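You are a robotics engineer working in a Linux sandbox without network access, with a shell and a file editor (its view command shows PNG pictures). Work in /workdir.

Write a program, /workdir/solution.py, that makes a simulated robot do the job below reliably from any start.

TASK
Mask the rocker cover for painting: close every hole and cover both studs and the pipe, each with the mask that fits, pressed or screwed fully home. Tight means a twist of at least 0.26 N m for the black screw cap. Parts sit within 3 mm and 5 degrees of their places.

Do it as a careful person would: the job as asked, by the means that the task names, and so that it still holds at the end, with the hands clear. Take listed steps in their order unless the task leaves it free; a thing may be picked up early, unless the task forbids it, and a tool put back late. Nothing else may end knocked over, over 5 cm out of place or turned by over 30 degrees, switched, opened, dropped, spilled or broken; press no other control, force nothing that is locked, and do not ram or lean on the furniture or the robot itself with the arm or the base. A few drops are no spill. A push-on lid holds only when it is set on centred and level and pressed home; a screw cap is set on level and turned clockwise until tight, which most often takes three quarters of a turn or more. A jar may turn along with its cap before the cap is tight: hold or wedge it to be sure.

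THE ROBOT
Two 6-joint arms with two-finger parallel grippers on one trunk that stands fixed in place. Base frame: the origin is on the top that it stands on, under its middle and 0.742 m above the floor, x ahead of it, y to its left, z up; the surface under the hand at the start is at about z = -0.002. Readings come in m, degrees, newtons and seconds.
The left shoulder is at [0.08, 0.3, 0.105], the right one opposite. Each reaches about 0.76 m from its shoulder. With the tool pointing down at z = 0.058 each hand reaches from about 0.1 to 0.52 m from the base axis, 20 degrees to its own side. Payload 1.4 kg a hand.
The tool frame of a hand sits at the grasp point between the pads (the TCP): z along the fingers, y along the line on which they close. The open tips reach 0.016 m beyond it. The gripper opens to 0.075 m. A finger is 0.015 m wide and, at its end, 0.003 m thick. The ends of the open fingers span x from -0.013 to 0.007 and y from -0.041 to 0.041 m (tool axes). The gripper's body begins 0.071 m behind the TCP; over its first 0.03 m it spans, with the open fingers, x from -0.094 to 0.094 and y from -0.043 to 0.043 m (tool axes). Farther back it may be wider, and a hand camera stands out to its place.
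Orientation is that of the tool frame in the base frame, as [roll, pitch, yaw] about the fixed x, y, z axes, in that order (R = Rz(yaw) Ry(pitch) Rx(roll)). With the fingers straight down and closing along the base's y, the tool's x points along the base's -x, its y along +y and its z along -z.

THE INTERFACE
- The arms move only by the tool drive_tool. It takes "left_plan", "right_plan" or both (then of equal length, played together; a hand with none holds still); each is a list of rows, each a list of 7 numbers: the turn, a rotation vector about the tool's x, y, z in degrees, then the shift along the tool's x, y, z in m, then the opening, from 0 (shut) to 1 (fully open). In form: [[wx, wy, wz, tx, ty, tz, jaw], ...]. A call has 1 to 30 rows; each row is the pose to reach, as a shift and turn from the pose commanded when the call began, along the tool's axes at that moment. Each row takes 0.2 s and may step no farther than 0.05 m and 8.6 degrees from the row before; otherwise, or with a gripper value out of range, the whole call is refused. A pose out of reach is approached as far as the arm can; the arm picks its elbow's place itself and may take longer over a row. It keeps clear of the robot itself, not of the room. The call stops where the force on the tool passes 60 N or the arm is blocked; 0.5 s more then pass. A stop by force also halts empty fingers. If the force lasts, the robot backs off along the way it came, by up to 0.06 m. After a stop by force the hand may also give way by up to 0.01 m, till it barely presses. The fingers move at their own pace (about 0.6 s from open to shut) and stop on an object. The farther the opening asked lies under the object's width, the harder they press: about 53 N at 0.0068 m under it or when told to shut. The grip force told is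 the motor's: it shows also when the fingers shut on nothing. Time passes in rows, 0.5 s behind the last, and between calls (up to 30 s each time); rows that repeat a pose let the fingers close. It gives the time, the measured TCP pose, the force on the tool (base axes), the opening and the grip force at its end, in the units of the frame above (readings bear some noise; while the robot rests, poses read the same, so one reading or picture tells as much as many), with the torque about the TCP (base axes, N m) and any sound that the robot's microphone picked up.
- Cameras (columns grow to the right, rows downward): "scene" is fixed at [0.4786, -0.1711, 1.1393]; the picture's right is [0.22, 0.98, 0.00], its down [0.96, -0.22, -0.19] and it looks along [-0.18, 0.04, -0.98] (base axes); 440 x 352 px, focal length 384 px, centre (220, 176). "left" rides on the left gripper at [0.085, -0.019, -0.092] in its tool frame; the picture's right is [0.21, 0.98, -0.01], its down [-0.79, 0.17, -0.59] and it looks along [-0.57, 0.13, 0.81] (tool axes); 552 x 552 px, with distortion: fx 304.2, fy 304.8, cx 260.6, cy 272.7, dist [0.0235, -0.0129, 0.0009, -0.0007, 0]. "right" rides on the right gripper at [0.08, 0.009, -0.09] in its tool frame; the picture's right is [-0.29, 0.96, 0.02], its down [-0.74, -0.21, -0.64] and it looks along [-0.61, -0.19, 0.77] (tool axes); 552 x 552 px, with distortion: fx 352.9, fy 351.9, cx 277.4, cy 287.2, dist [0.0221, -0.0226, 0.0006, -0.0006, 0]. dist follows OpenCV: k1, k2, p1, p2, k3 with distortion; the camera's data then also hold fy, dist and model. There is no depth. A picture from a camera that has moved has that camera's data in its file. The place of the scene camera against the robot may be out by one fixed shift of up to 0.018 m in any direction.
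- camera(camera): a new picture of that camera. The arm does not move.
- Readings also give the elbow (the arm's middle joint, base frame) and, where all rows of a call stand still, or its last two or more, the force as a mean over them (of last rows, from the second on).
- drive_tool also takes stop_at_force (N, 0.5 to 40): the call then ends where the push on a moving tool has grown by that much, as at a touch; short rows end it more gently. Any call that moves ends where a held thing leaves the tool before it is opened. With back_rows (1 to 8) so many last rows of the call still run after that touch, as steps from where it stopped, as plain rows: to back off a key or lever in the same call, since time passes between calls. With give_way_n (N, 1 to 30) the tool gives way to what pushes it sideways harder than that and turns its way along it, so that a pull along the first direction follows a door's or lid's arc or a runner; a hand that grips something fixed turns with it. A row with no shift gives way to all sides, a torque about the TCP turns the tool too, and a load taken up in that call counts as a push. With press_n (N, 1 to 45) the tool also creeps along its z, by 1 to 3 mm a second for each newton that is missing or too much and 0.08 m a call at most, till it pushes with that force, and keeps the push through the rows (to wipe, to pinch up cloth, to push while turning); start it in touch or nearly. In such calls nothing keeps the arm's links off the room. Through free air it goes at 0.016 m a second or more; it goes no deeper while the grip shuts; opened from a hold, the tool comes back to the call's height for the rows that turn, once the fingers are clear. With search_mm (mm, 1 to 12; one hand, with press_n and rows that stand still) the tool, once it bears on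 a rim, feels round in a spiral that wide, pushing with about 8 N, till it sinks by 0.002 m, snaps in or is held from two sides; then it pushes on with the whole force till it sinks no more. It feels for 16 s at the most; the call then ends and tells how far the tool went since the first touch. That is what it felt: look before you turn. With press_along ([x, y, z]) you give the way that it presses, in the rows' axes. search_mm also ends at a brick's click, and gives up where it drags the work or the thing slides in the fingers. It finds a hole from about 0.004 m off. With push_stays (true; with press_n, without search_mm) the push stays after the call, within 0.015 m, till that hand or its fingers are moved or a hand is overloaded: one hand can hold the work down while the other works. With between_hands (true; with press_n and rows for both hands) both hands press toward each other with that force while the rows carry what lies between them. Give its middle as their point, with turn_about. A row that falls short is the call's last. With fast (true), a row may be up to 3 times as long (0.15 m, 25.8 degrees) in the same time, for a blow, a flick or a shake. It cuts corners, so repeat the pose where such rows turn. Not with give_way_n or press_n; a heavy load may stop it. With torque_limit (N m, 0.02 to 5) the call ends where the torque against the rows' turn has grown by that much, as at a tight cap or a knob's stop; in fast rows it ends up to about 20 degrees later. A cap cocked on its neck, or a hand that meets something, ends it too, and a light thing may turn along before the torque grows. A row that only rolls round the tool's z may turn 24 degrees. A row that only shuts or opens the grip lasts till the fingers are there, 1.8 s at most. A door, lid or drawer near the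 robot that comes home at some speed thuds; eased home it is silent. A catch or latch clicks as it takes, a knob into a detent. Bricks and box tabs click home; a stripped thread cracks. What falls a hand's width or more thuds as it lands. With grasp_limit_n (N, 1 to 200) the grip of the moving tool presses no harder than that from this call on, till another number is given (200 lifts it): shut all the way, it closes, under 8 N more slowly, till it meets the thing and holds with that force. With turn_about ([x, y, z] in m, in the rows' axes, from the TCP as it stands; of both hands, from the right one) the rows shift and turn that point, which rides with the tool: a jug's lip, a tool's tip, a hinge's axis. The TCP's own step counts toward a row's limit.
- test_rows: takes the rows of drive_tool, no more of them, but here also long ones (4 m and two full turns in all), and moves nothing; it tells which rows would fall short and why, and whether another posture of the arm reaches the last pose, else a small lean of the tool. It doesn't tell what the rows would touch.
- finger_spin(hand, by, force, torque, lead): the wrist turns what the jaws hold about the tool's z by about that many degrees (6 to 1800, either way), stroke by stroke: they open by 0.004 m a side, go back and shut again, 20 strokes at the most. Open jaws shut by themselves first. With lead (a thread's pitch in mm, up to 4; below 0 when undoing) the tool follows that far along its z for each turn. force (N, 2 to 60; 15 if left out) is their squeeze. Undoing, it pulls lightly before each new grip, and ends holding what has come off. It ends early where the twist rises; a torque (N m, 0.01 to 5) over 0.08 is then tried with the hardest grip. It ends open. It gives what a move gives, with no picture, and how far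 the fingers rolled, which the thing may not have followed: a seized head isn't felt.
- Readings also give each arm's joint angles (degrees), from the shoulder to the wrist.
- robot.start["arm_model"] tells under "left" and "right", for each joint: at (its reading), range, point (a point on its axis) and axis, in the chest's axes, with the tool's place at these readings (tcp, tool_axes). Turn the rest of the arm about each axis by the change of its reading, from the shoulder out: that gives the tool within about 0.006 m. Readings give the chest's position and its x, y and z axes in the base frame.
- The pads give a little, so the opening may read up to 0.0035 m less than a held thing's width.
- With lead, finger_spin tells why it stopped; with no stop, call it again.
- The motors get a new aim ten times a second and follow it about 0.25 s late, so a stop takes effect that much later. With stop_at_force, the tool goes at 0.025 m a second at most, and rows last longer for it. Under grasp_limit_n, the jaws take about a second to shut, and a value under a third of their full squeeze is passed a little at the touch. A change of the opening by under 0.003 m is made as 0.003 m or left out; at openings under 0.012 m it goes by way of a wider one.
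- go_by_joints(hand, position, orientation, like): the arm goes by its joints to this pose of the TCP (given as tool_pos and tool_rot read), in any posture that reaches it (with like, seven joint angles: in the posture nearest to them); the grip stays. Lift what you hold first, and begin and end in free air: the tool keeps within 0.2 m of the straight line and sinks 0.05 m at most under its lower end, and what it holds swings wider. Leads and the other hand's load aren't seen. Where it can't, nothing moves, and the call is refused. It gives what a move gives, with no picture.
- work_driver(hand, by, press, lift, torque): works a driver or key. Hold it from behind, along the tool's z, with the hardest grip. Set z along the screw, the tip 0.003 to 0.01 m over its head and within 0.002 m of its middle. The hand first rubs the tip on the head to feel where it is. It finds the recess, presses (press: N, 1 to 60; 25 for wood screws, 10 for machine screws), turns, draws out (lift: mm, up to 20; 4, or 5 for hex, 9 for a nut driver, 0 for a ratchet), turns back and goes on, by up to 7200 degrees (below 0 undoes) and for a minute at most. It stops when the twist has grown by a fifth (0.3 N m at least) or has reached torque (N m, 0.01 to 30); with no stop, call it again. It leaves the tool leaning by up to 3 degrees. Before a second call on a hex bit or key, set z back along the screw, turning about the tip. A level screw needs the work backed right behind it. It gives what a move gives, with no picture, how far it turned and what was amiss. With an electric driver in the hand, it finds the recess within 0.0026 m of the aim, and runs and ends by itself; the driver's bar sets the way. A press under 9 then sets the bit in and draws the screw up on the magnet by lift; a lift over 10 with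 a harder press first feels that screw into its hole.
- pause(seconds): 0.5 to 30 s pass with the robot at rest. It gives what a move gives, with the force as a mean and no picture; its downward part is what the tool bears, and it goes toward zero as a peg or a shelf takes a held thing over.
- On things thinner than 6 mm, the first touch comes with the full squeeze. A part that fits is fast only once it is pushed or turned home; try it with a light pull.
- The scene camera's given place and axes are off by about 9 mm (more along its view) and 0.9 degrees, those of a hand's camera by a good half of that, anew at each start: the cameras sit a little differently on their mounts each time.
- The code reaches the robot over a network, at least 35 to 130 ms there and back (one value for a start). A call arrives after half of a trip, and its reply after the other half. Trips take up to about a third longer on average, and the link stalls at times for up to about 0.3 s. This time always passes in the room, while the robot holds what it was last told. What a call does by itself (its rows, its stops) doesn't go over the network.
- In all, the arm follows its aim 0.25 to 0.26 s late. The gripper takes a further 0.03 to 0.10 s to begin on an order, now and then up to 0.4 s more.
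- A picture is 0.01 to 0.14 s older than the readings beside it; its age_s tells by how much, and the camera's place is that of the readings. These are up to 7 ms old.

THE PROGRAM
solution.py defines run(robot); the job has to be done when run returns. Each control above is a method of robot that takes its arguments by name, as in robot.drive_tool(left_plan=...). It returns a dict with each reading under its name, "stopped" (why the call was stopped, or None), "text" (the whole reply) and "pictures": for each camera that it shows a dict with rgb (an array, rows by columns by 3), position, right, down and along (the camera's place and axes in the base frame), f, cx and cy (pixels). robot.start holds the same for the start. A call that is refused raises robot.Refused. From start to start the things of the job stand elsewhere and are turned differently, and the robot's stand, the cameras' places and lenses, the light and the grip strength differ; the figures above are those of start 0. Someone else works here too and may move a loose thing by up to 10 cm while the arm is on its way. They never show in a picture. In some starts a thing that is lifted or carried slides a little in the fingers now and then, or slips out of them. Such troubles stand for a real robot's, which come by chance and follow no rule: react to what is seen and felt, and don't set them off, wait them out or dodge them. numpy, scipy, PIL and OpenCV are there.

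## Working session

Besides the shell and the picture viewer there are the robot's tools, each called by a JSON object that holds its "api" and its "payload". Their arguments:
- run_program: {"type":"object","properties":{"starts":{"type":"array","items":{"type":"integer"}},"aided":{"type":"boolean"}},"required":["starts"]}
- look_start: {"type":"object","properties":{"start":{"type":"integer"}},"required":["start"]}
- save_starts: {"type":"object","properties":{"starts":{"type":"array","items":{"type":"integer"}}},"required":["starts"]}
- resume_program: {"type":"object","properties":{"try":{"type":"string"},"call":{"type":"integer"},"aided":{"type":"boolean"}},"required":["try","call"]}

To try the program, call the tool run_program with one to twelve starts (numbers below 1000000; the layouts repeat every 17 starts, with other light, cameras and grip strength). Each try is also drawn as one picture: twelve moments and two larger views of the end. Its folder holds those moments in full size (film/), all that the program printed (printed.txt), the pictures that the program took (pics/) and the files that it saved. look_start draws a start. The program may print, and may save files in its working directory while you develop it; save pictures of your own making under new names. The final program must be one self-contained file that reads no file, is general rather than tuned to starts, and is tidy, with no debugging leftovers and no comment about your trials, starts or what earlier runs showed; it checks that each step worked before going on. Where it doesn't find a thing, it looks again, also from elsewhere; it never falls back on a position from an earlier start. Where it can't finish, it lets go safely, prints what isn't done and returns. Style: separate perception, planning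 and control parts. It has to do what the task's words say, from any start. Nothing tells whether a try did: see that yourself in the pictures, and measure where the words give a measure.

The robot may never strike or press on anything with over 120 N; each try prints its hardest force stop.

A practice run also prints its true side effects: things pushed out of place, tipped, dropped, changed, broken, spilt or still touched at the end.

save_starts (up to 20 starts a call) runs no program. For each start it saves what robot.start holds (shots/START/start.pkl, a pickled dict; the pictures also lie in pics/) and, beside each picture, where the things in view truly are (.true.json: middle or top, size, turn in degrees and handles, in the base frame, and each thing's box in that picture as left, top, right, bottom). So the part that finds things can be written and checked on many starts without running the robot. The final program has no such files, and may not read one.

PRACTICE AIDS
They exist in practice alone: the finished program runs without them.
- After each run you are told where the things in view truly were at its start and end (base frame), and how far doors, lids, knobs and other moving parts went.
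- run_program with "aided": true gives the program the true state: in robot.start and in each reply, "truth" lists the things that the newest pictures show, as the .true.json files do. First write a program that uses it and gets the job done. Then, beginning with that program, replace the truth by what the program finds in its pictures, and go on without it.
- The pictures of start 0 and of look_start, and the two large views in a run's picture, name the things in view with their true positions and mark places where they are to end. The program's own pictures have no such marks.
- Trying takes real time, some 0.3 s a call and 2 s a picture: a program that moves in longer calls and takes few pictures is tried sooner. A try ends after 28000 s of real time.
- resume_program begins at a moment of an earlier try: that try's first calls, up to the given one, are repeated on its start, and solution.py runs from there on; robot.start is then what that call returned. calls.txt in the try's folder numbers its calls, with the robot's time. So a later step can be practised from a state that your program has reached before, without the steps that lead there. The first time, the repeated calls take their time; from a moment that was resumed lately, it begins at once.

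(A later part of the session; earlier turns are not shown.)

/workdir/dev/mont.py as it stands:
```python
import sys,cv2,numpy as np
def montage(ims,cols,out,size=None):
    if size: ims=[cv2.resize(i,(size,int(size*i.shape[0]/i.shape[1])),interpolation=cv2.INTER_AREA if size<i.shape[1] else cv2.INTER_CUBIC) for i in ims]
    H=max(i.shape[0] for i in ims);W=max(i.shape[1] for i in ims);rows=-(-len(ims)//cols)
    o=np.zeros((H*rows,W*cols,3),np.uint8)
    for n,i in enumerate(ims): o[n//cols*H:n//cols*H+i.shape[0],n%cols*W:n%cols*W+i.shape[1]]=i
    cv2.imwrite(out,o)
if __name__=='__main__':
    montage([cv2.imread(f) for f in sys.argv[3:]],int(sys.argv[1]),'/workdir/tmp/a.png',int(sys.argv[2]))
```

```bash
        print(f"Not done: no mask is fitted, since {setback}.")
        return
    job = Job(cell)
    job.attempt("boards", cell.look_at_boards)
    job.work()
    for arm in cell.arms:
        job.attempt("parking", cell.park, arm, 80)
    job.report()
EOF
python3 - <<'EOF'
import sys; sys.path.insert(0,'/workdir/dev')
from ed import *
sub('src/55_job.py','def press(arm, tool, point, most):','def press(arm, tool, point, most, wiggles=True):')
sub('src/55_job.py','* (force < 30)','* (wiggles and force < 30)')
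sub('src/40_control.py','''    def set_jaw(self''','''    def raised(self, tool, height):
        """A pose above this one, as upright as the arm's reach allows."""
        axis = np.cross(unit(tool[:3, 3] - self.model.base()[:3, 3]), UP)
        for lean in np.array([0, 3, 6, 10, 15, 25]) * DEG:
            goal = shift(z=height) @ turned_about(tool, tool[:3, 3], axis * lean)
            if joint_room(self.joints(goal)) > 0.5 * DEG:
                return goal
        return shift(z=height) @ tool

    def rise(self, height):
        self.reach(self.raised(self.tool, height))

    def relax(self):
        """Take the strain out of the joints."""
        self.command([self.q], 0.5, rest=1)

    def set_jaw(self''')
sub('src/50_task.py','''# ======================================================================================
# The job
# ======================================================================================

''','')
sub('src/50_task.py','''    # Looking
''','''    def get_clear(self, arm):
        """Draw a hand back from whatever it is near, and note if it has lost its load."""
        if arm.load and arm.opening < 0.3 * arm.width:
            arm.load = None
        if arm.load is None and arm.jaw < arm.opening - 2 * MM:
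            arm.set_jaw(arm.opening + 2 * FINGER_GAP, grasp_limit_n=200)
        space = self.space(arm)
        if ball_gaps(space.balls(arm.q, arm.opening), space.other) < 15 * MM:
            arm.reach(arm.tool @ shift(z=-25 * MM))
        elif space.clearance(arm.q[None], arm.opening) < 8 * MM:
            arm.rise(APPROACH)

    # Looking
''')
sub('src/50_task.py','    def look(self, arm):','    def look(self, arm, past_other_hand=False):')
sub('src/50_task.py','''        for each in self.arms:
            self.hide_arm(view, each, 3)''','''        for each in [arm] if past_other_hand else self.arms:
            self.hide_arm(view, each, 3)''')
sub('src/50_task.py','''    # Getting to know the place
''','''    def look_from_above(self, outward):
        for arm in self.arms:
            self.park(arm, outward)
        self.look_over_scene()

    def look_around(self, point):
        arm = min(self.arms, key=lambda arm: abs(norm((point - arm.model.base()[:3, 3])[:2]) - 0.3))
        arm.jaw = FULL_OPENING
        self.go_viewing(arm, point + 0.09 * UP, (0.16, 0.26), (60, 88))
        self.look(arm)

    def look_at_boards(self):
        """The boards stand beyond the cover's ends."""
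        for side in (-1, 1):
            point = self.bench.on_cover(340 * side)[:3, 3]
            places = [pose[:3, 3] for pose, _ in self.bench.boards if norm(pose[:3, 3] - point) < 0.25]
            self.look_around((places + [point])[0])

    def searches(self):
        """Looks, as a method and its argument, that go over the whole bench."""
        spots = np.array(list(itertools.product((0.05, 0.25, 0.47), np.linspace(-0.6, 0.6, 7), [0.0])))
        spots = spots[block_distances(self.bench.stand[2:], spots)[0].min(1) > 0.03]
        spots = spots[np.argsort(norm(spots - self.bench.cover[:3, 3]))]
        for outward in (80, 20, 130):
            yield self.look_from_above, outward
        for spot in spots:
            yield self.look_around, spot

    # Getting to know the place
''')
sub('src/27_bench.py','mask.oddness < 0.75 and mask.floor < 0.04]','mask.oddness < LIKELY]')
sub('src/27_bench.py','''class Bench:''','''LIKELY = 1.0


class Bench:''')
open('/workdir/src/27_bench.py','r+').write(open('/workdir/src/27_bench.py').read().rstrip('\n')+'''

    def refit(self, mask, view):
        """Fit a mask's kind and pose to this view and to the last one of it; returns the overlap."""
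        if mask not in self.masks:
            self.masks.append(mask)
        kinds = [kind for kind in self.kinds if kind.colour == mask.kind.colour]
        patch = Patch(view, max(kinds, key=lambda kind: kind.radius), mask.point, 10 * MM + mask.doubt)
        if len(patch.pixels) * patch.pixel_size ** 2 < 0.25 * min(kind.area for kind in kinds):
            return 0.0
        for earlier in mask.patches:
            earlier.slack = 1.5 * MM
        patch.slack = 0.2 * MM
        mask.patches = mask.patches[-1:] + [patch]
        fits = []
        floors = [mask.floor] + [self.floor_under(mask.point, margin) for margin in (-15 * MM, 15 * MM)]
        for floor in dict.fromkeys(floors + [0.0, BOARD_HOLES[0, 2] * self.scale]):
            if all(fit[1] < 0.85 for fit in fits):
                fits += [(*fit_resting(kind, mask.patches, floor), kind, floor) for kind in kinds]
                sunk = [kind for kind in kinds if kind.plug and floor > 15 * MM]
                fits += [(*fit_resting(replace(kind, plug=[]), mask.patches, floor), kind, floor) for kind in sunk]
        pose, overlap, mask.kind, mask.floor = max(fits, key=lambda fit: fit[1] + 0.03 * (fit[3] == mask.floor))
        mask.set_pose(right_way_round(mask.kind, patch, pose))
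        trace("examine", mask.kind, mask.kind.solids, mask.pose, overlap, mask.patches, mask.floor / MM)  # DEV
        self.masks = [each for each in self.masks if each is mask or norm(each.point - mask.point) > 12 * MM + 0.5 * each.doubt]
        return overlap


''')
# ---- dev tracer
between('dev/lab.py','    def __call__(s,tag','    def close(s)','''    def __call__(s,tag,*a):
        f=lambda x:'['+' '.join(f'{v:.1f}' if x.dtype.kind=='f' else str(v) for v in x.ravel())+']' if isinstance(x,np.ndarray) and x.ndim else f'{float(x):.3g}' if isinstance(x,(float,np.floating,np.ndarray)) else str(x)
        if a and isinstance(a[0],Kind):
            kind,solids,pose,ov,patches=a[:5]; n=len(s.fits); ims=[]
            for p in patches:
                try: ims.append(cv2.imencode('.jpg',overlay(p.view,solids,pose,260,f'{n} {tag} {ov:.2f}',zoom=.55),[1,93])[1])
                except Exception: pass
            s.fits.append(ims)
            a=(f'#{n}',kind.name.split()[0],*([(pose@shift(*kind.middle))[:3,3]/MM] if tag=='examine' else []),f'tilt {np.arccos(np.clip(pose[2,2],-1,1))/DEG:.0f} ov {ov:.2f}')+a[5:]
        if tag=='entry':
            seat,arm,nudge=a; t=true_thing(s.R,seat.kind.name,seat.point) if s.R.truth else {}
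            a=(nudge,((arm.tool@arm.held)[:3,3]-seat.point)/MM,arm.reading('contact_force')[2],'true',t.get('centre',[0,0,0])[2],t.get('tilt'))
        if tag=='SETBACK': a+=([x.name for x in traceback.extract_tb(a[1].__traceback__)][1:],)
        if tag in('press','screw'):
            s.f.write((f'\\n[{len(s.R.log)-1}] {tag}' if s.last!=tag else '')+' '+'/'.join(f(round(x,1 if abs(x)>1.5 else 2) if not isinstance(x,str) else x) for x in a if not isinstance(x,str) or x))
        else: s.f.write(f'\\n[{len(s.R.log)-1} t{s.now():.0f}] {tag} '+' '.join(map(f,a)))
        s.last=tag; s.f.flush()
''')
sub('dev/lab.py','s.t0=time.time();','s.t0=time.time(); s.last=None;')
sub('dev/lab.py','''        for i in range(0,len(s.ims),48): montage(s.ims[i:i+48],8,f'fits{i//48}.png')
''','''        s('sounds',[(n,r['heard']) for n,(_,_,r) in enumerate(s.R.log) if r.get('heard') not in(None,'snap')],'real',time.time()-s.t0,'cpu',time.process_time())
''')
sub('dev/lab.py',"s.log.append((n,k,r))","s.log.append((n,k,packed(n,r)))")
sub('dev/lab.py',"s.log=[('start',{},robot.start)]","s.log=[('start',{},packed('start',robot.start))]")
sub('dev/lab.py',"pickle.dump([(n,k,packed(n,r)) for n,k,r in s.R.log],","pickle.dump(s.R.log,")
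EOF
cat > dev/fit.py <<'EOF'
# fit.py SIZE COLS RUN n[:view] ... [RUN n ...] -> tmp/a.png with these fits
import sys,pickle,cv2; sys.path.insert(0,'/workdir/dev')
from mont import montage
ims=[]
for a in sys.argv[3:]:
    if '_' in a: F=pickle.load(open('/workdir/runs/'+a.replace('_','_start')+'/fits.pkl','rb')); continue
    a=a.split(':'); V=F[int(a[0])]; ims+=[cv2.imdecode(v,1) for v in ([V[int(a[1])]] if len(a)>1 else V)]
montage(ims,int(sys.argv[2]),'/workdir/tmp/a.png',int(sys.argv[1]))
EOF
sed -i "s#run=glob.glob('/workdir/runs/'+sys.argv\[1\]+('\*' if '_' not in sys.argv\[1\] else ''))\[0\]#run='/workdir/runs/'+sys.argv[1].replace('_','_start')#" dev/show.py
cat > solution.py <<'EOF'
import sys; sys.path.insert(0,'/workdir/dev')
from lab import *
import core
def run(robot):
    R=Log(robot); T=Tracer(R); note=Bench.note_masks
    def sifted(B,v):
        note(B,v); c=[t for t in R.start['truth'] if t['name']=='rocker cover'][0]; off=B.cover[:2,3]-c['centre'][:2]
        for m in B.masks:
            if not hasattr(m,'ok'): m.ok=any(t['name']==m.kind.name and norm(t['centre'][:2]+off-m.point[:2])<.03 for t in R.start['truth']+R.truth)
            if not m.failures: m.oddness=min(m.oddness,.4)
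        B.masks=[m for m in B.masks if m.ok]
    Bench.note_masks=sifted
    try: core.run(R); R.camera(camera='scene')
    except Exception: trace('CRASH',traceback.format_exc()[-1200:])
    finally: T.close()
EOF
sh dev/build.sh; python3 -c "import solution"; python3 -m pyflakes dev/core.py 2>&1 | head
```

```text
python3.13: No module named pyflakes
```

```bash
cd /workdir && wc -l src/*.py && cat solution.py && cat dev/build.sh && cat dev/lab.py
```

```text
   198 src/00_geometry.py
     2 src/05_dev.py
   168 src/10_models.py
   329 src/20_views.py
   240 src/25_masks.py
   204 src/27_bench.py
    94 src/30_planning.py
   225 src/35_grasps.py
   194 src/40_control.py
   208 src/50_task.py
   392 src/55_job.py
  2254 total
import sys; sys.path.insert(0,'/workdir/dev')
from lab import *
import core
def run(robot):
    R=Log(robot); T=Tracer(R); note=Bench.note_masks
    def sifted(B,v):
        note(B,v); c=[t for t in R.start['truth'] if t['name']=='rocker cover'][0]; off=B.cover[:2,3]-c['centre'][:2]
        for m in B.masks:
            if not hasattr(m,'ok'): m.ok=any(t['name']==m.kind.name and norm(t['centre'][:2]+off-m.point[:2])<.03 for t in R.start['truth']+R.truth)
            if not m.failures: m.oddness=min(m.oddness,.4)
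        B.masks=[m for m in B.masks if m.ok]
    Bench.note_masks=sifted
    try: core.run(R); R.camera(camera='scene')
    except Exception: trace('CRASH',traceback.format_exc()[-1200:])
    finally: T.close()
#!/bin/sh
# build.sh            -> dev/core.py (for experiments)
# build.sh final      -> also solution.py, without the DEV lines
cd /workdir; cat src/*.py > dev/core.py
if [ "$1" = final ]; then grep -v '# DEV$' dev/core.py > solution.py; fi
# development helpers: a logging robot and a small stand-in for the task layer
import sys,pickle,time,json; sys.path.insert(0,'/workdir/dev')
from core import *
np.set_printoptions(precision=2,suppress=True,linewidth=200)
class Log:
    def __init__(s,robot): s.robot=robot; s.log=[('start',{},packed('start',robot.start))]; s.Refused=robot.Refused; s.start=robot.start; s.tag=None; s.truth=robot.start.get('truth')
    def __getattr__(s,n):
        f=getattr(s.robot,n)
        def g(**k):
            r=f(**k); r['tag']=s.tag; s.log.append((n,k,packed(n,r)))
            if r.get('truth'): s.truth=r['truth']
            return r
        return g
    def save(s): pickle.dump(s.log,open('log.pkl','wb'))
def overlay(view,solids,pose,size=200,text='',patch=None,zoom=0.75):
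    P=outline(view,solids,pose)[1]; c=(P.min(0)+P.max(0))/2; z=size/2*zoom/max(abs(P-c).max(),5); M=np.c_[np.eye(2)*z,size/2-z*c]
    im=(255*(view.rgb[...,::-1]/255.)**0.7).astype('u1'); im[view.hidden>0]=im[view.hidden>0]*0.8+np.array([40,0,40])
    if patch is not None: im=np.dstack([patch.likeness*255,patch.likeness*255,patch.blob*255]).astype('u1')
    im=cv2.warpAffine(im,M,(size,size),flags=cv2.INTER_CUBIC)
    for q in (P-c)*z+size/2: im[int(round(q[1])),int(round(q[0]))]=(255,255,255) if patch is None else (0,0,255)
    cv2.putText(im,text,(1,11),0,.38,(0,0,0),2); cv2.putText(im,text,(1,11),0,.38,(255,255,255)); return im
from mont import montage
import traceback,copy,os
class Tracer:
    "writes trace.txt, fits.pkl and sheets of the fits"
    def __init__(s,R): s.R=R; s.f=open('trace.txt','w'); s.ims=[]; s.fits=[]; s.t0=time.time(); s.last=None; TRACE[0]=s
    def now(s): return next(r['t'] for _,_,r in s.R.log[::-1] if 't' in r)
    def __call__(s,tag,*a):
        f=lambda x:'['+' '.join(f'{v:.1f}' if x.dtype.kind=='f' else str(v) for v in x.ravel())+']' if isinstance(x,np.ndarray) and x.ndim else f'{float(x):.3g}' if isinstance(x,(float,np.floating,np.ndarray)) else str(x)
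        if a and isinstance(a[0],Kind):
            kind,solids,pose,ov,patches=a[:5]; n=len(s.fits); ims=[]
            for p in patches:
                try: ims.append(cv2.imencode('.jpg',overlay(p.view,solids,pose,260,f'{n} {tag} {ov:.2f}',zoom=.55),[1,93])[1])
                except Exception: pass
            s.fits.append(ims)
            a=(f'#{n}',kind.name.split()[0],*([(pose@shift(*kind.middle))[:3,3]/MM] if tag=='examine' else []),f'tilt {np.arccos(np.clip(pose[2,2],-1,1))/DEG:.0f} ov {ov:.2f}')+a[5:]
        if tag=='entry':
            seat,arm,nudge=a; t=true_thing(s.R,seat.kind.name,seat.point) if s.R.truth else {}
            a=(nudge,((arm.tool@arm.held)[:3,3]-seat.point)/MM,arm.reading('contact_force')[2],'true',t.get('centre',[0,0,0])[2],t.get('tilt'))
        if tag=='SETBACK': a+=([x.name for x in traceback.extract_tb(a[1].__traceback__)][1:],)
        if tag in('press','screw'):
            s.f.write((f'\n[{len(s.R.log)-1}] {tag}' if s.last!=tag else '')+' '+'/'.join(f(round(x,1 if abs(x)>1.5 else 2) if not isinstance(x,str) else x) for x in a if not isinstance(x,str) or x))
        else: s.f.write(f'\n[{len(s.R.log)-1} t{s.now():.0f}] {tag} '+' '.join(map(f,a)))
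        s.last=tag; s.f.flush()
    def close(s):
        pickle.dump(s.fits,open('fits.pkl','wb'))
        s('sounds',[(n,r['heard']) for n,(_,_,r) in enumerate(s.R.log) if r.get('heard') not in(None,'snap')],'real',time.time()-s.t0,'cpu',time.process_time())
        if not isinstance(s.R.robot,Replay): pickle.dump(s.R.log,open('log.pkl','wb'))
def packed(n,r):
    return {**r,'pictures':{c:{**p,'rgb':cv2.imencode('.png',np.ascontiguousarray(p['rgb'],np.uint8))[1]} for c,p in r['pictures'].items()} if n in('start','camera') else {}}
def unpacked(r): return {**r,'pictures':{c:{**p,'rgb':cv2.imdecode(p['rgb'],1)} for c,p in r['pictures'].items()}}
class End(BaseException): pass
class Replay:
    "plays a logged run back; ends where the calls differ"
    class Refused(Exception): pass
    def __init__(s,run,upto=10**9): s.log=pickle.load(open(f'/workdir/runs/{run}/log.pkl','rb')); s.start=unpacked(s.log[0][2]); s.n=0; s.upto=upto
    def __getattr__(s,name):
        def g(**k):
            s.n+=1
            if s.n>=min(len(s.log),s.upto+1) or s.log[s.n][0]!=name or set(k)!=set(s.log[s.n][1]): raise End(s.n,name)
            return unpacked(s.log[s.n][2])
        return g
def heard(text): return [l for l in text.split('\n') if not l.startswith(('t:','left_','right_','chest'))]
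def true_thing(R,name,near):
    T=[t for t in R.truth if t['name']==name]
    return min(T,key=lambda t:norm(np.subtract(t['centre'],near))) if T else {}
```

```bash
cd /workdir && cat src/00_geometry.py src/05_dev.py src/10_models.py
```

```text
"""Mask a rocker cover for painting with two soft six-joint arms.

Lengths are in metres and angles in radians. Poses are 4 x 4 matrices. The world frame lies
close to the robot's base frame, but is level and has z = 0 on the bench.
"""
import itertools
from dataclasses import dataclass, field, replace

import cv2
import numpy as np
from scipy.spatial.transform import Rotation

MM = 0.001
DEG = np.pi / 180
UP = np.array([0.0, 0.0, 1.0])
HANDS = ("left", "right")


# ======================================================================================
# Geometry
# ======================================================================================

def shift(x=0.0, y=0.0, z=0.0):
    """Translation; the arguments may be arrays."""
    pose = np.tile(np.eye(4), np.broadcast(x, y, z).shape + (1, 1))
    pose[..., 0, 3], pose[..., 1, 3], pose[..., 2, 3] = x, y, z
    return pose


def turn(axis, angle):
    """Rotation about "x", "y" or "z"; the angle may be an array."""
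    i, j = {"x": (1, 2), "y": (2, 0), "z": (0, 1)}[axis]
    pose = np.tile(np.eye(4), np.shape(angle) + (1, 1))
    pose[..., i, i] = pose[..., j, j] = np.cos(angle)
    pose[..., j, i], pose[..., i, j] = np.sin(angle), -np.sin(angle)
    return pose


def to_pose(twist):
    """Pose from a shift and a rotation vector."""
    twist = np.array(twist, float)
    pose = shift(*np.moveaxis(twist[..., :3], -1, 0))
    rotation = Rotation.from_rotvec(twist[..., 3:].reshape(-1, 3)).as_matrix()
    pose[..., :3, :3] = rotation.reshape(twist.shape[:-1] + (3, 3))
    return pose


def to_twist(pose):
    """Shift and rotation vector of a pose."""
    rotation = Rotation.from_matrix(pose[..., :3, :3].reshape(-1, 3, 3)).as_rotvec()
    return np.concatenate([pose[..., :3, 3], rotation.reshape(pose.shape[:-2] + (3,))], -1)


def inverse(pose):
    return np.linalg.inv(pose)


def apply(pose, points):
    """Points (n x 3) moved by one pose or by each of several."""
    return points @ np.swapaxes(pose[..., :3, :3], -1, -2) + pose[..., None, :3, 3]


def turned_about(pose, point, rotation):
    """The pose after a turn, given as a rotation vector, about a point."""
    return shift(*point) @ to_pose(np.r_[0, 0, 0, rotation]) @ shift(*-point) @ pose


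def norm(vectors):
    return np.linalg.norm(vectors, axis=-1)


def unit(vectors):
    return vectors / np.maximum(norm(vectors), 1e-12)[..., None]


def angle_between(a, b):
    return np.arccos(np.clip(np.sum(unit(a) * unit(b), -1), -1, 1))


def circle(radius, count):
    angles = np.arange(count) * 2 * np.pi / count
    return radius * np.c_[np.cos(angles), np.sin(angles)]


def block(pose, half_x, half_y, top, rounding=0.0):
    """An obstacle that stands on the bench."""
    return pose[0, 3], pose[1, 3], pose[0, 0], pose[1, 0], half_x, half_y, top, rounding


def column(point, radius, top):
    return block(shift(*point[:2]), radius, radius, top, radius)


def block_distances(blocks, points):
    """Distances (... x blocks) beside and above each block."""
    x, y, cos, sin, half_x, half_y, top, rounding = np.array(blocks, np.float32).T
    points = points.astype(np.float32)
    dx, dy = points[..., :1] - x, points[..., 1:2] - y
    a, b = np.abs(cos * dx + sin * dy) + (rounding - half_x), np.abs(cos * dy - sin * dx) + (rounding - half_y)
    return corner_distance(a, b) - rounding, points[..., 2:3] - top


def corner_distance(a, b):
    return np.where((a > 0) & (b > 0), np.sqrt(a * a + b * b), np.maximum(a, b))


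def free_distance(blocks, points):
    """Distance of points from the blocks and the bench."""
    return np.minimum(corner_distance(*block_distances(blocks, points)).min(-1), points[..., 2])


def in_sight(blocks, eyes, target, margin):
    """Whether nothing comes within `margin` of the lines from the eyes to near the target."""
    line = target + unit(eyes - target)[:, None] * np.arange(15 * MM, 0.15, 10 * MM)[:, None]
    return corner_distance(*block_distances(blocks, line)).min((1, 2)) > margin


def moved_balls(poses, balls):
    centres = apply(poses, balls[:, :3])
    return np.concatenate([centres, np.broadcast_to(balls[:, 3:], centres.shape[:-1] + (1,))], -1)


def ball_gaps(first, second):
    """Least gap between two sets of balls."""
    a, b = first[..., :3], second[..., :3]
    squares = (a * a).sum(-1)[..., None] + (b * b).sum(-1)[..., None, :] - 2 * a @ np.swapaxes(b, -1, -2)
    return (np.sqrt(np.abs(squares)) - first[..., 3:] - second[..., None, :, 3]).min((-1, -2))


# ======================================================================================
# The arms' nominal kinematics
# ======================================================================================

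SHOULDER_OFFSET, UPPER_ARM, FOREARM, WRIST = 0.02, 0.264, 0.25224, 0.074
FOREARM_BEND = -13.76 * DEG
TCP_OFFSET = np.array([0.044, 0.0, 0.1663])
JOINT_LOW = np.array([-146, -88, 2, -88, -88, -118]) * DEG
JOINT_HIGH = np.array([146, 118, 175, 88, 88, 118]) * DEG
JOINT_STIFFNESS = np.array([80.0, 80.0, 80.0, 10.0, 10.0, 10.0])
FULL_OPENING = 0.075


def link_frames(q):
    """Frames of shoulder, elbow, wrist pitch, wrist centre and tool, from the arm's root."""
    q = np.moveaxis(q, -1, 0)
    shoulder = turn("z", q[0]) @ shift(SHOULDER_OFFSET) @ turn("y", q[1])
    elbow = shoulder @ shift(z=UPPER_ARM) @ turn("y", q[2] + FOREARM_BEND)
    pitch = elbow @ shift(z=FOREARM) @ turn("y", q[3] - FOREARM_BEND)
    wrist = pitch @ shift(z=WRIST) @ turn("x", q[4])
    return shoulder, elbow, pitch, wrist, wrist @ turn("z", q[5]) @ shift(*TCP_OFFSET)


def forward(q):
    return link_frames(q)[-1]


def solve_joints(tool):
    """Joint angles that give these tool poses; NaN where the arm is too short."""
    wrist = tool[..., :3, 3] - tool[..., :3, :3] @ TCP_OFFSET
    yaw = np.arctan2(wrist[..., 1], wrist[..., 0])
    local = turn("z", -yaw) @ tool
    pitch = np.arctan2(local[..., 0, 2], local[..., 2, 2]) % (2 * np.pi)
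    swing = -np.arcsin(np.clip(local[..., 1, 2], -1, 1))
    roll = np.arctan2(local[..., 1, 0], local[..., 1, 1])
    out = norm(wrist[..., :2]) - SHOULDER_OFFSET - WRIST * np.sin(pitch)
    up = wrist[..., 2] - WRIST * np.cos(pitch)
    cosine = (out ** 2 + up ** 2 - UPPER_ARM ** 2 - FOREARM ** 2) / (2 * UPPER_ARM * FOREARM)
    bend = np.arccos(np.where(np.abs(cosine) < 1, cosine, np.nan))
    lift = np.arctan2(out, up) - np.arctan2(FOREARM * np.sin(bend), UPPER_ARM + FOREARM * np.cos(bend))
    elbow = bend - FOREARM_BEND
    return np.stack([yaw, lift, elbow, pitch - lift - elbow, swing, roll], -1)


def joint_room(q):
    """Angle left to the nearest joint limit or to a stretched elbow; negative if out of reach."""
    room = np.minimum(q - JOINT_LOW, JOINT_HIGH - q).min(-1)
    return np.nan_to_num(np.minimum(room, (q[..., 2] + FOREARM_BEND - 15 * DEG) / 2), nan=-1.0)


def jacobian(q, point=np.zeros(3)):
    """Motion of a point of the tool, and the tool's turn, for each joint, in the root's axes."""
    shoulder, elbow, pitch, wrist, tool = link_frames(q)
    tip = apply(tool, point[None])[0]
    axes = np.array([UP, shoulder[:3, 1], elbow[:3, 1], pitch[:3, 1], wrist[:3, 0], wrist[:3, 2]])
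    origins = np.array([np.zeros(3)] + [frame[:3, 3] for frame in (shoulder, elbow, pitch, wrist, wrist)])
    return np.vstack([np.cross(axes, tip - origins).T, axes.T])


def gravity_torques(q):
    """Rough torque of the arm's own weight about each joint, in N m."""
    pitch = q[..., 1:4].sum(-1)
    wrist = (0.95 + 0.5 * np.cos(q[..., 4])) * np.sin(pitch)
    elbow = wrist + 4.7 * np.sin(q[..., 1] + q[..., 2] + FOREARM_BEND)
    shoulder = elbow + 7.6 * np.sin(q[..., 1])
    swing = 0.5 * np.cos(pitch) * np.sin(q[..., 4])
    return np.stack([0 * pitch, shoulder, elbow, wrist, swing, 0 * pitch], -1)


def trace(*items): TRACE[0](*items)  # DEV
TRACE = [print]  # DEV
# ======================================================================================
# Models of the things and of the robot (figures in millimetres at nominal size)
# ======================================================================================

def lathe(*rings, x=0.0, count=24):
    """Corners of a convex round solid, from (radius, height) pairs."""
    return MM * np.vstack([np.c_[circle(r, count) + [x, 0], np.full(count, z)] for r, z in rings])


def bar(length, width, low, high, bevel):
    """Corners of a block with bevelled edges."""
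    x, y = length / 2, width / 2
    corners = [(x - bevel, y - bevel, high)]
    corners += [(x - a, y - b, z) for z in (low, high - bevel) for a, b in ((bevel, 0), (0, bevel))]
    return MM * np.vstack([np.array(corners) * [a, b, 1] for a in (-1, 1) for b in (-1, 1)])


# Dark openings as x, y, height above the bench and radius.
COVER_HOLES = MM * np.array(
    [(x, 0, 56, 11.7) for x in (-120, -40, 40, 120)]
    + [(-80, 39, 65, 13.7), (70, 40, 53.3, 8.8), (94, 40, 53.3, 2.7), (150, 40, 77, 4.8)]
    + [(x, y, 53, 3.9) for x in (-140, 140) for y in (-81, 81)])
BOARD_HOLES = MM * np.array([(-48, 57, 22, 11.7), (8, 57, 22, 11.7), (-48, 0, 22, 3.9), (-4, 0, 22, 3.9),
                             (-11, -54, 22, 13.7), (-27, -54, 22, 8.8)])
BRASS = ((150, 40, 66), (-214, 0, 9), (214, 0, 9))


@dataclass(frozen=True)
class Hold:
    """A place to grip a mask: its middle, and the width across it for each closing direction."""
    middle: np.ndarray
    widths: tuple
    from_top: bool


@dataclass(frozen=True, eq=False)
class Kind:
    """A kind of mask. Its frame has the origin at the leading end and z toward the handle."""
    name: str
    colour: str
    plug: list
    head: list
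    holds: tuple
    depth: float
    is_round: bool = True
    is_keyed: bool = False
    is_screwed: bool = False

    @property
    def solids(self):
        return self.plug + self.head

    @property
    def points(self):
        return np.vstack(self.solids)

    @property
    def height(self):
        return self.points[:, 2].max()

    @property
    def middle(self):
        return UP * self.height / 2

    @property
    def tip(self):
        """Middle of the end that meets the seat first."""
        return self.solids[0].mean(0) * [1, 1, 0]

    @property
    def radius(self):
        return norm(self.points - self.middle).max()

    @property
    def balls(self):
        return np.array([(*self.middle, self.radius)])

    @property
    def area(self):
        """Rough area of its outline from a slanting view."""
        slanted = apply(turn("x", 45 * DEG), self.points)[:, :2].astype(np.float32)
        return 0.9 * cv2.contourArea(cv2.convexHull(slanted))

    def scaled(self, scale):
        holds = tuple(Hold(hold.middle * scale, tuple((spin, width * scale) for spin, width in hold.widths),
                           hold.from_top) for hold in self.holds)
        plug, head = ([solid * scale for solid in solids] for solids in (self.plug, self.head))
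        return replace(self, plug=plug, head=head, holds=holds, depth=self.depth * scale)


def round_hold(height, width, from_top, x=0.0):
    return Hold(MM * np.array([x, 0, height]), tuple((a * DEG, width * MM) for a in range(0, 360, 10)), from_top)


def bar_hold(height, length, width):
    widths = tuple((a * DEG, (length if a % 180 else width) * MM) for a in range(0, 360, 90))
    return Hold(MM * height * UP, widths, True)


def sensor_plate(low, high):
    return np.vstack([lathe((radius, low), (radius, high), x=end * (26 - radius)) + [0, side * (14 - radius) * MM, 0]
                      for end, radius in ((-1, 7), (1, 12.4)) for side in (-1, 1)])


# The wide holes are closed first, so that nothing small can fall into them.
KINDS = (
    Kind("black screw cap", "black", [lathe((12.8, 0), (12.8, 10))], [lathe((20.5, 10), (20.5, 16)), bar(37, 11, 16, 31, 1.5)],
         (bar_hold(24.5, 37, 11), round_hold(2, 26, False)), 10 * MM, is_round=False, is_screwed=True),
    Kind("blue bung", "blue", [lathe((9.3, 0), (11.4, 16))], [lathe((16, 16), (16, 19)), lathe((7.5, 19), (7.5, 34), (6.5, 35))],
         (round_hold(27.5, 15, True), round_hold(7.5, 21, False)), 16 * MM),
    Kind("orange sensor mask", "warm", [lathe((7.5, 0), (8.3, 1.5), (8.3, 13), x=-10), lathe((2, 6), (2.3, 13), x=14, count=8)],
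         [sensor_plate(13, 17), bar(30, 12, 17, 32, 1.5)],
         (bar_hold(25.5, 30, 12), round_hold(5, 16.6, False, x=-10)), 13 * MM, is_round=False, is_keyed=True),
    Kind("red pipe cap", "warm", [], [lathe((10.5, 0), (10.5, 25), (8.5, 27))],
         (round_hold(19, 21, True), round_hold(5, 21, False)), 21 * MM),
    Kind("green stud cap", "green", [], [lathe((6.5, 0), (6.5, 20), (4.5, 22))],
         (round_hold(16, 13, True), round_hold(3, 13, False)), 18 * MM),
    Kind("yellow bung", "yellow", [lathe((2.8, 0), (4, 14))], [lathe((8.5, 14), (8.5, 17)), lathe((6, 17), (6, 32), (5, 33))],
         (round_hold(25.5, 12, True), round_hold(6, 7.5, False)), 14 * MM),
)

# For each of these kinds, the mouths of its seats on the cover.
SEATS = (
    [(-80, 39, 65)],
    [(x, 0, 56) for x in (-120, -40, 40, 120)],
    [(80, 40, 53.3)],
    [(150, 40, 77)],
    [(-80, -42, 73.5), (80, -42, 73.5)],
    [(x, y, 53) for x in (-140, 140) for y in (-81, 81)],
)

ARM_ROOTS = {"left": shift(0.06, 0.3, 0.105), "right": shift(0.06, -0.3, 0.105)}
INWARD = {"left": -1.0, "right": 1.0}
FINGER_APEX = MM * np.array([5.0, 1.6, 16.0])
PAD_MIDDLE = MM * np.array([1.0, 0.0, 10.0])

# Sections of a finger: z, lowest x, highest x and thickness.
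FINGER_SECTIONS = MM * np.array([(16, -3, 6, 3), (0, -19, 7, 6), (-22, -43, 7, 11), (-50, -90, 7, 27)])


def stand_blocks(bases):
    """The arms' base plates and feet, and the trunk between them."""
    trunk = np.mean([base[:3, 3] for base in bases], 0) - [0.065, 0, 0]
    return ([block(base, 0.04, 0.105, 0.02) for base in bases] + [column(base[:3, 3], 0.05, 0.11) for base in bases]
            + [column(trunk, 0.052, 0.07), column(trunk, 0.03, 1.0)])


def gripper_solids(opening):
    """Convex solids of the fingers and the gripper's body in the tool frame."""
    rings = [np.array([(x, y, z) for x in (low, high) for y in (opening / 2, opening / 2 + thickness)])
             for z, low, high, thickness in FINGER_SECTIONS]
    body = MM * np.array(list(itertools.product((-94, 9), (-60, 60), (-85, -50))))
    return [np.vstack(pair) * [1, side, 1] for pair in zip(rings, rings[1:]) for side in (-1, 1)] + [body]


def hand_balls(opening, eye):
    """Balls (x, y, z, radius) that fill the hand, in the tool frame; `eye` is its camera's place."""
    balls = []
    for z in MM * np.array([14.5, 10, 5, -1, -8, -16, -25, -35, -45]):
        low, high, thickness = (np.interp(-z, -FINGER_SECTIONS[:, 0], column) for column in FINGER_SECTIONS.T[1:])
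        radius = thickness / 2
        for x in np.linspace(low + radius, high - radius, 2 if z > 0 else 3):
            balls += [(x, side * (opening / 2 + radius), z, radius) for side in (-1, 1)]
    balls += [MM * np.array([x, y, -68, 23]) for x in (-80, -44, -8) for y in (-32, 0, 32)]
    balls += [MM * np.array(ball) for ball in ((-44, 0, -110, 38), (-44, 0, -160, 44), (10, 0, -100, 18), (45, 0, -100, 18))]
    return np.array(balls + [(*(eye + [8 * MM, 0, -8 * MM]), 30 * MM)])
```

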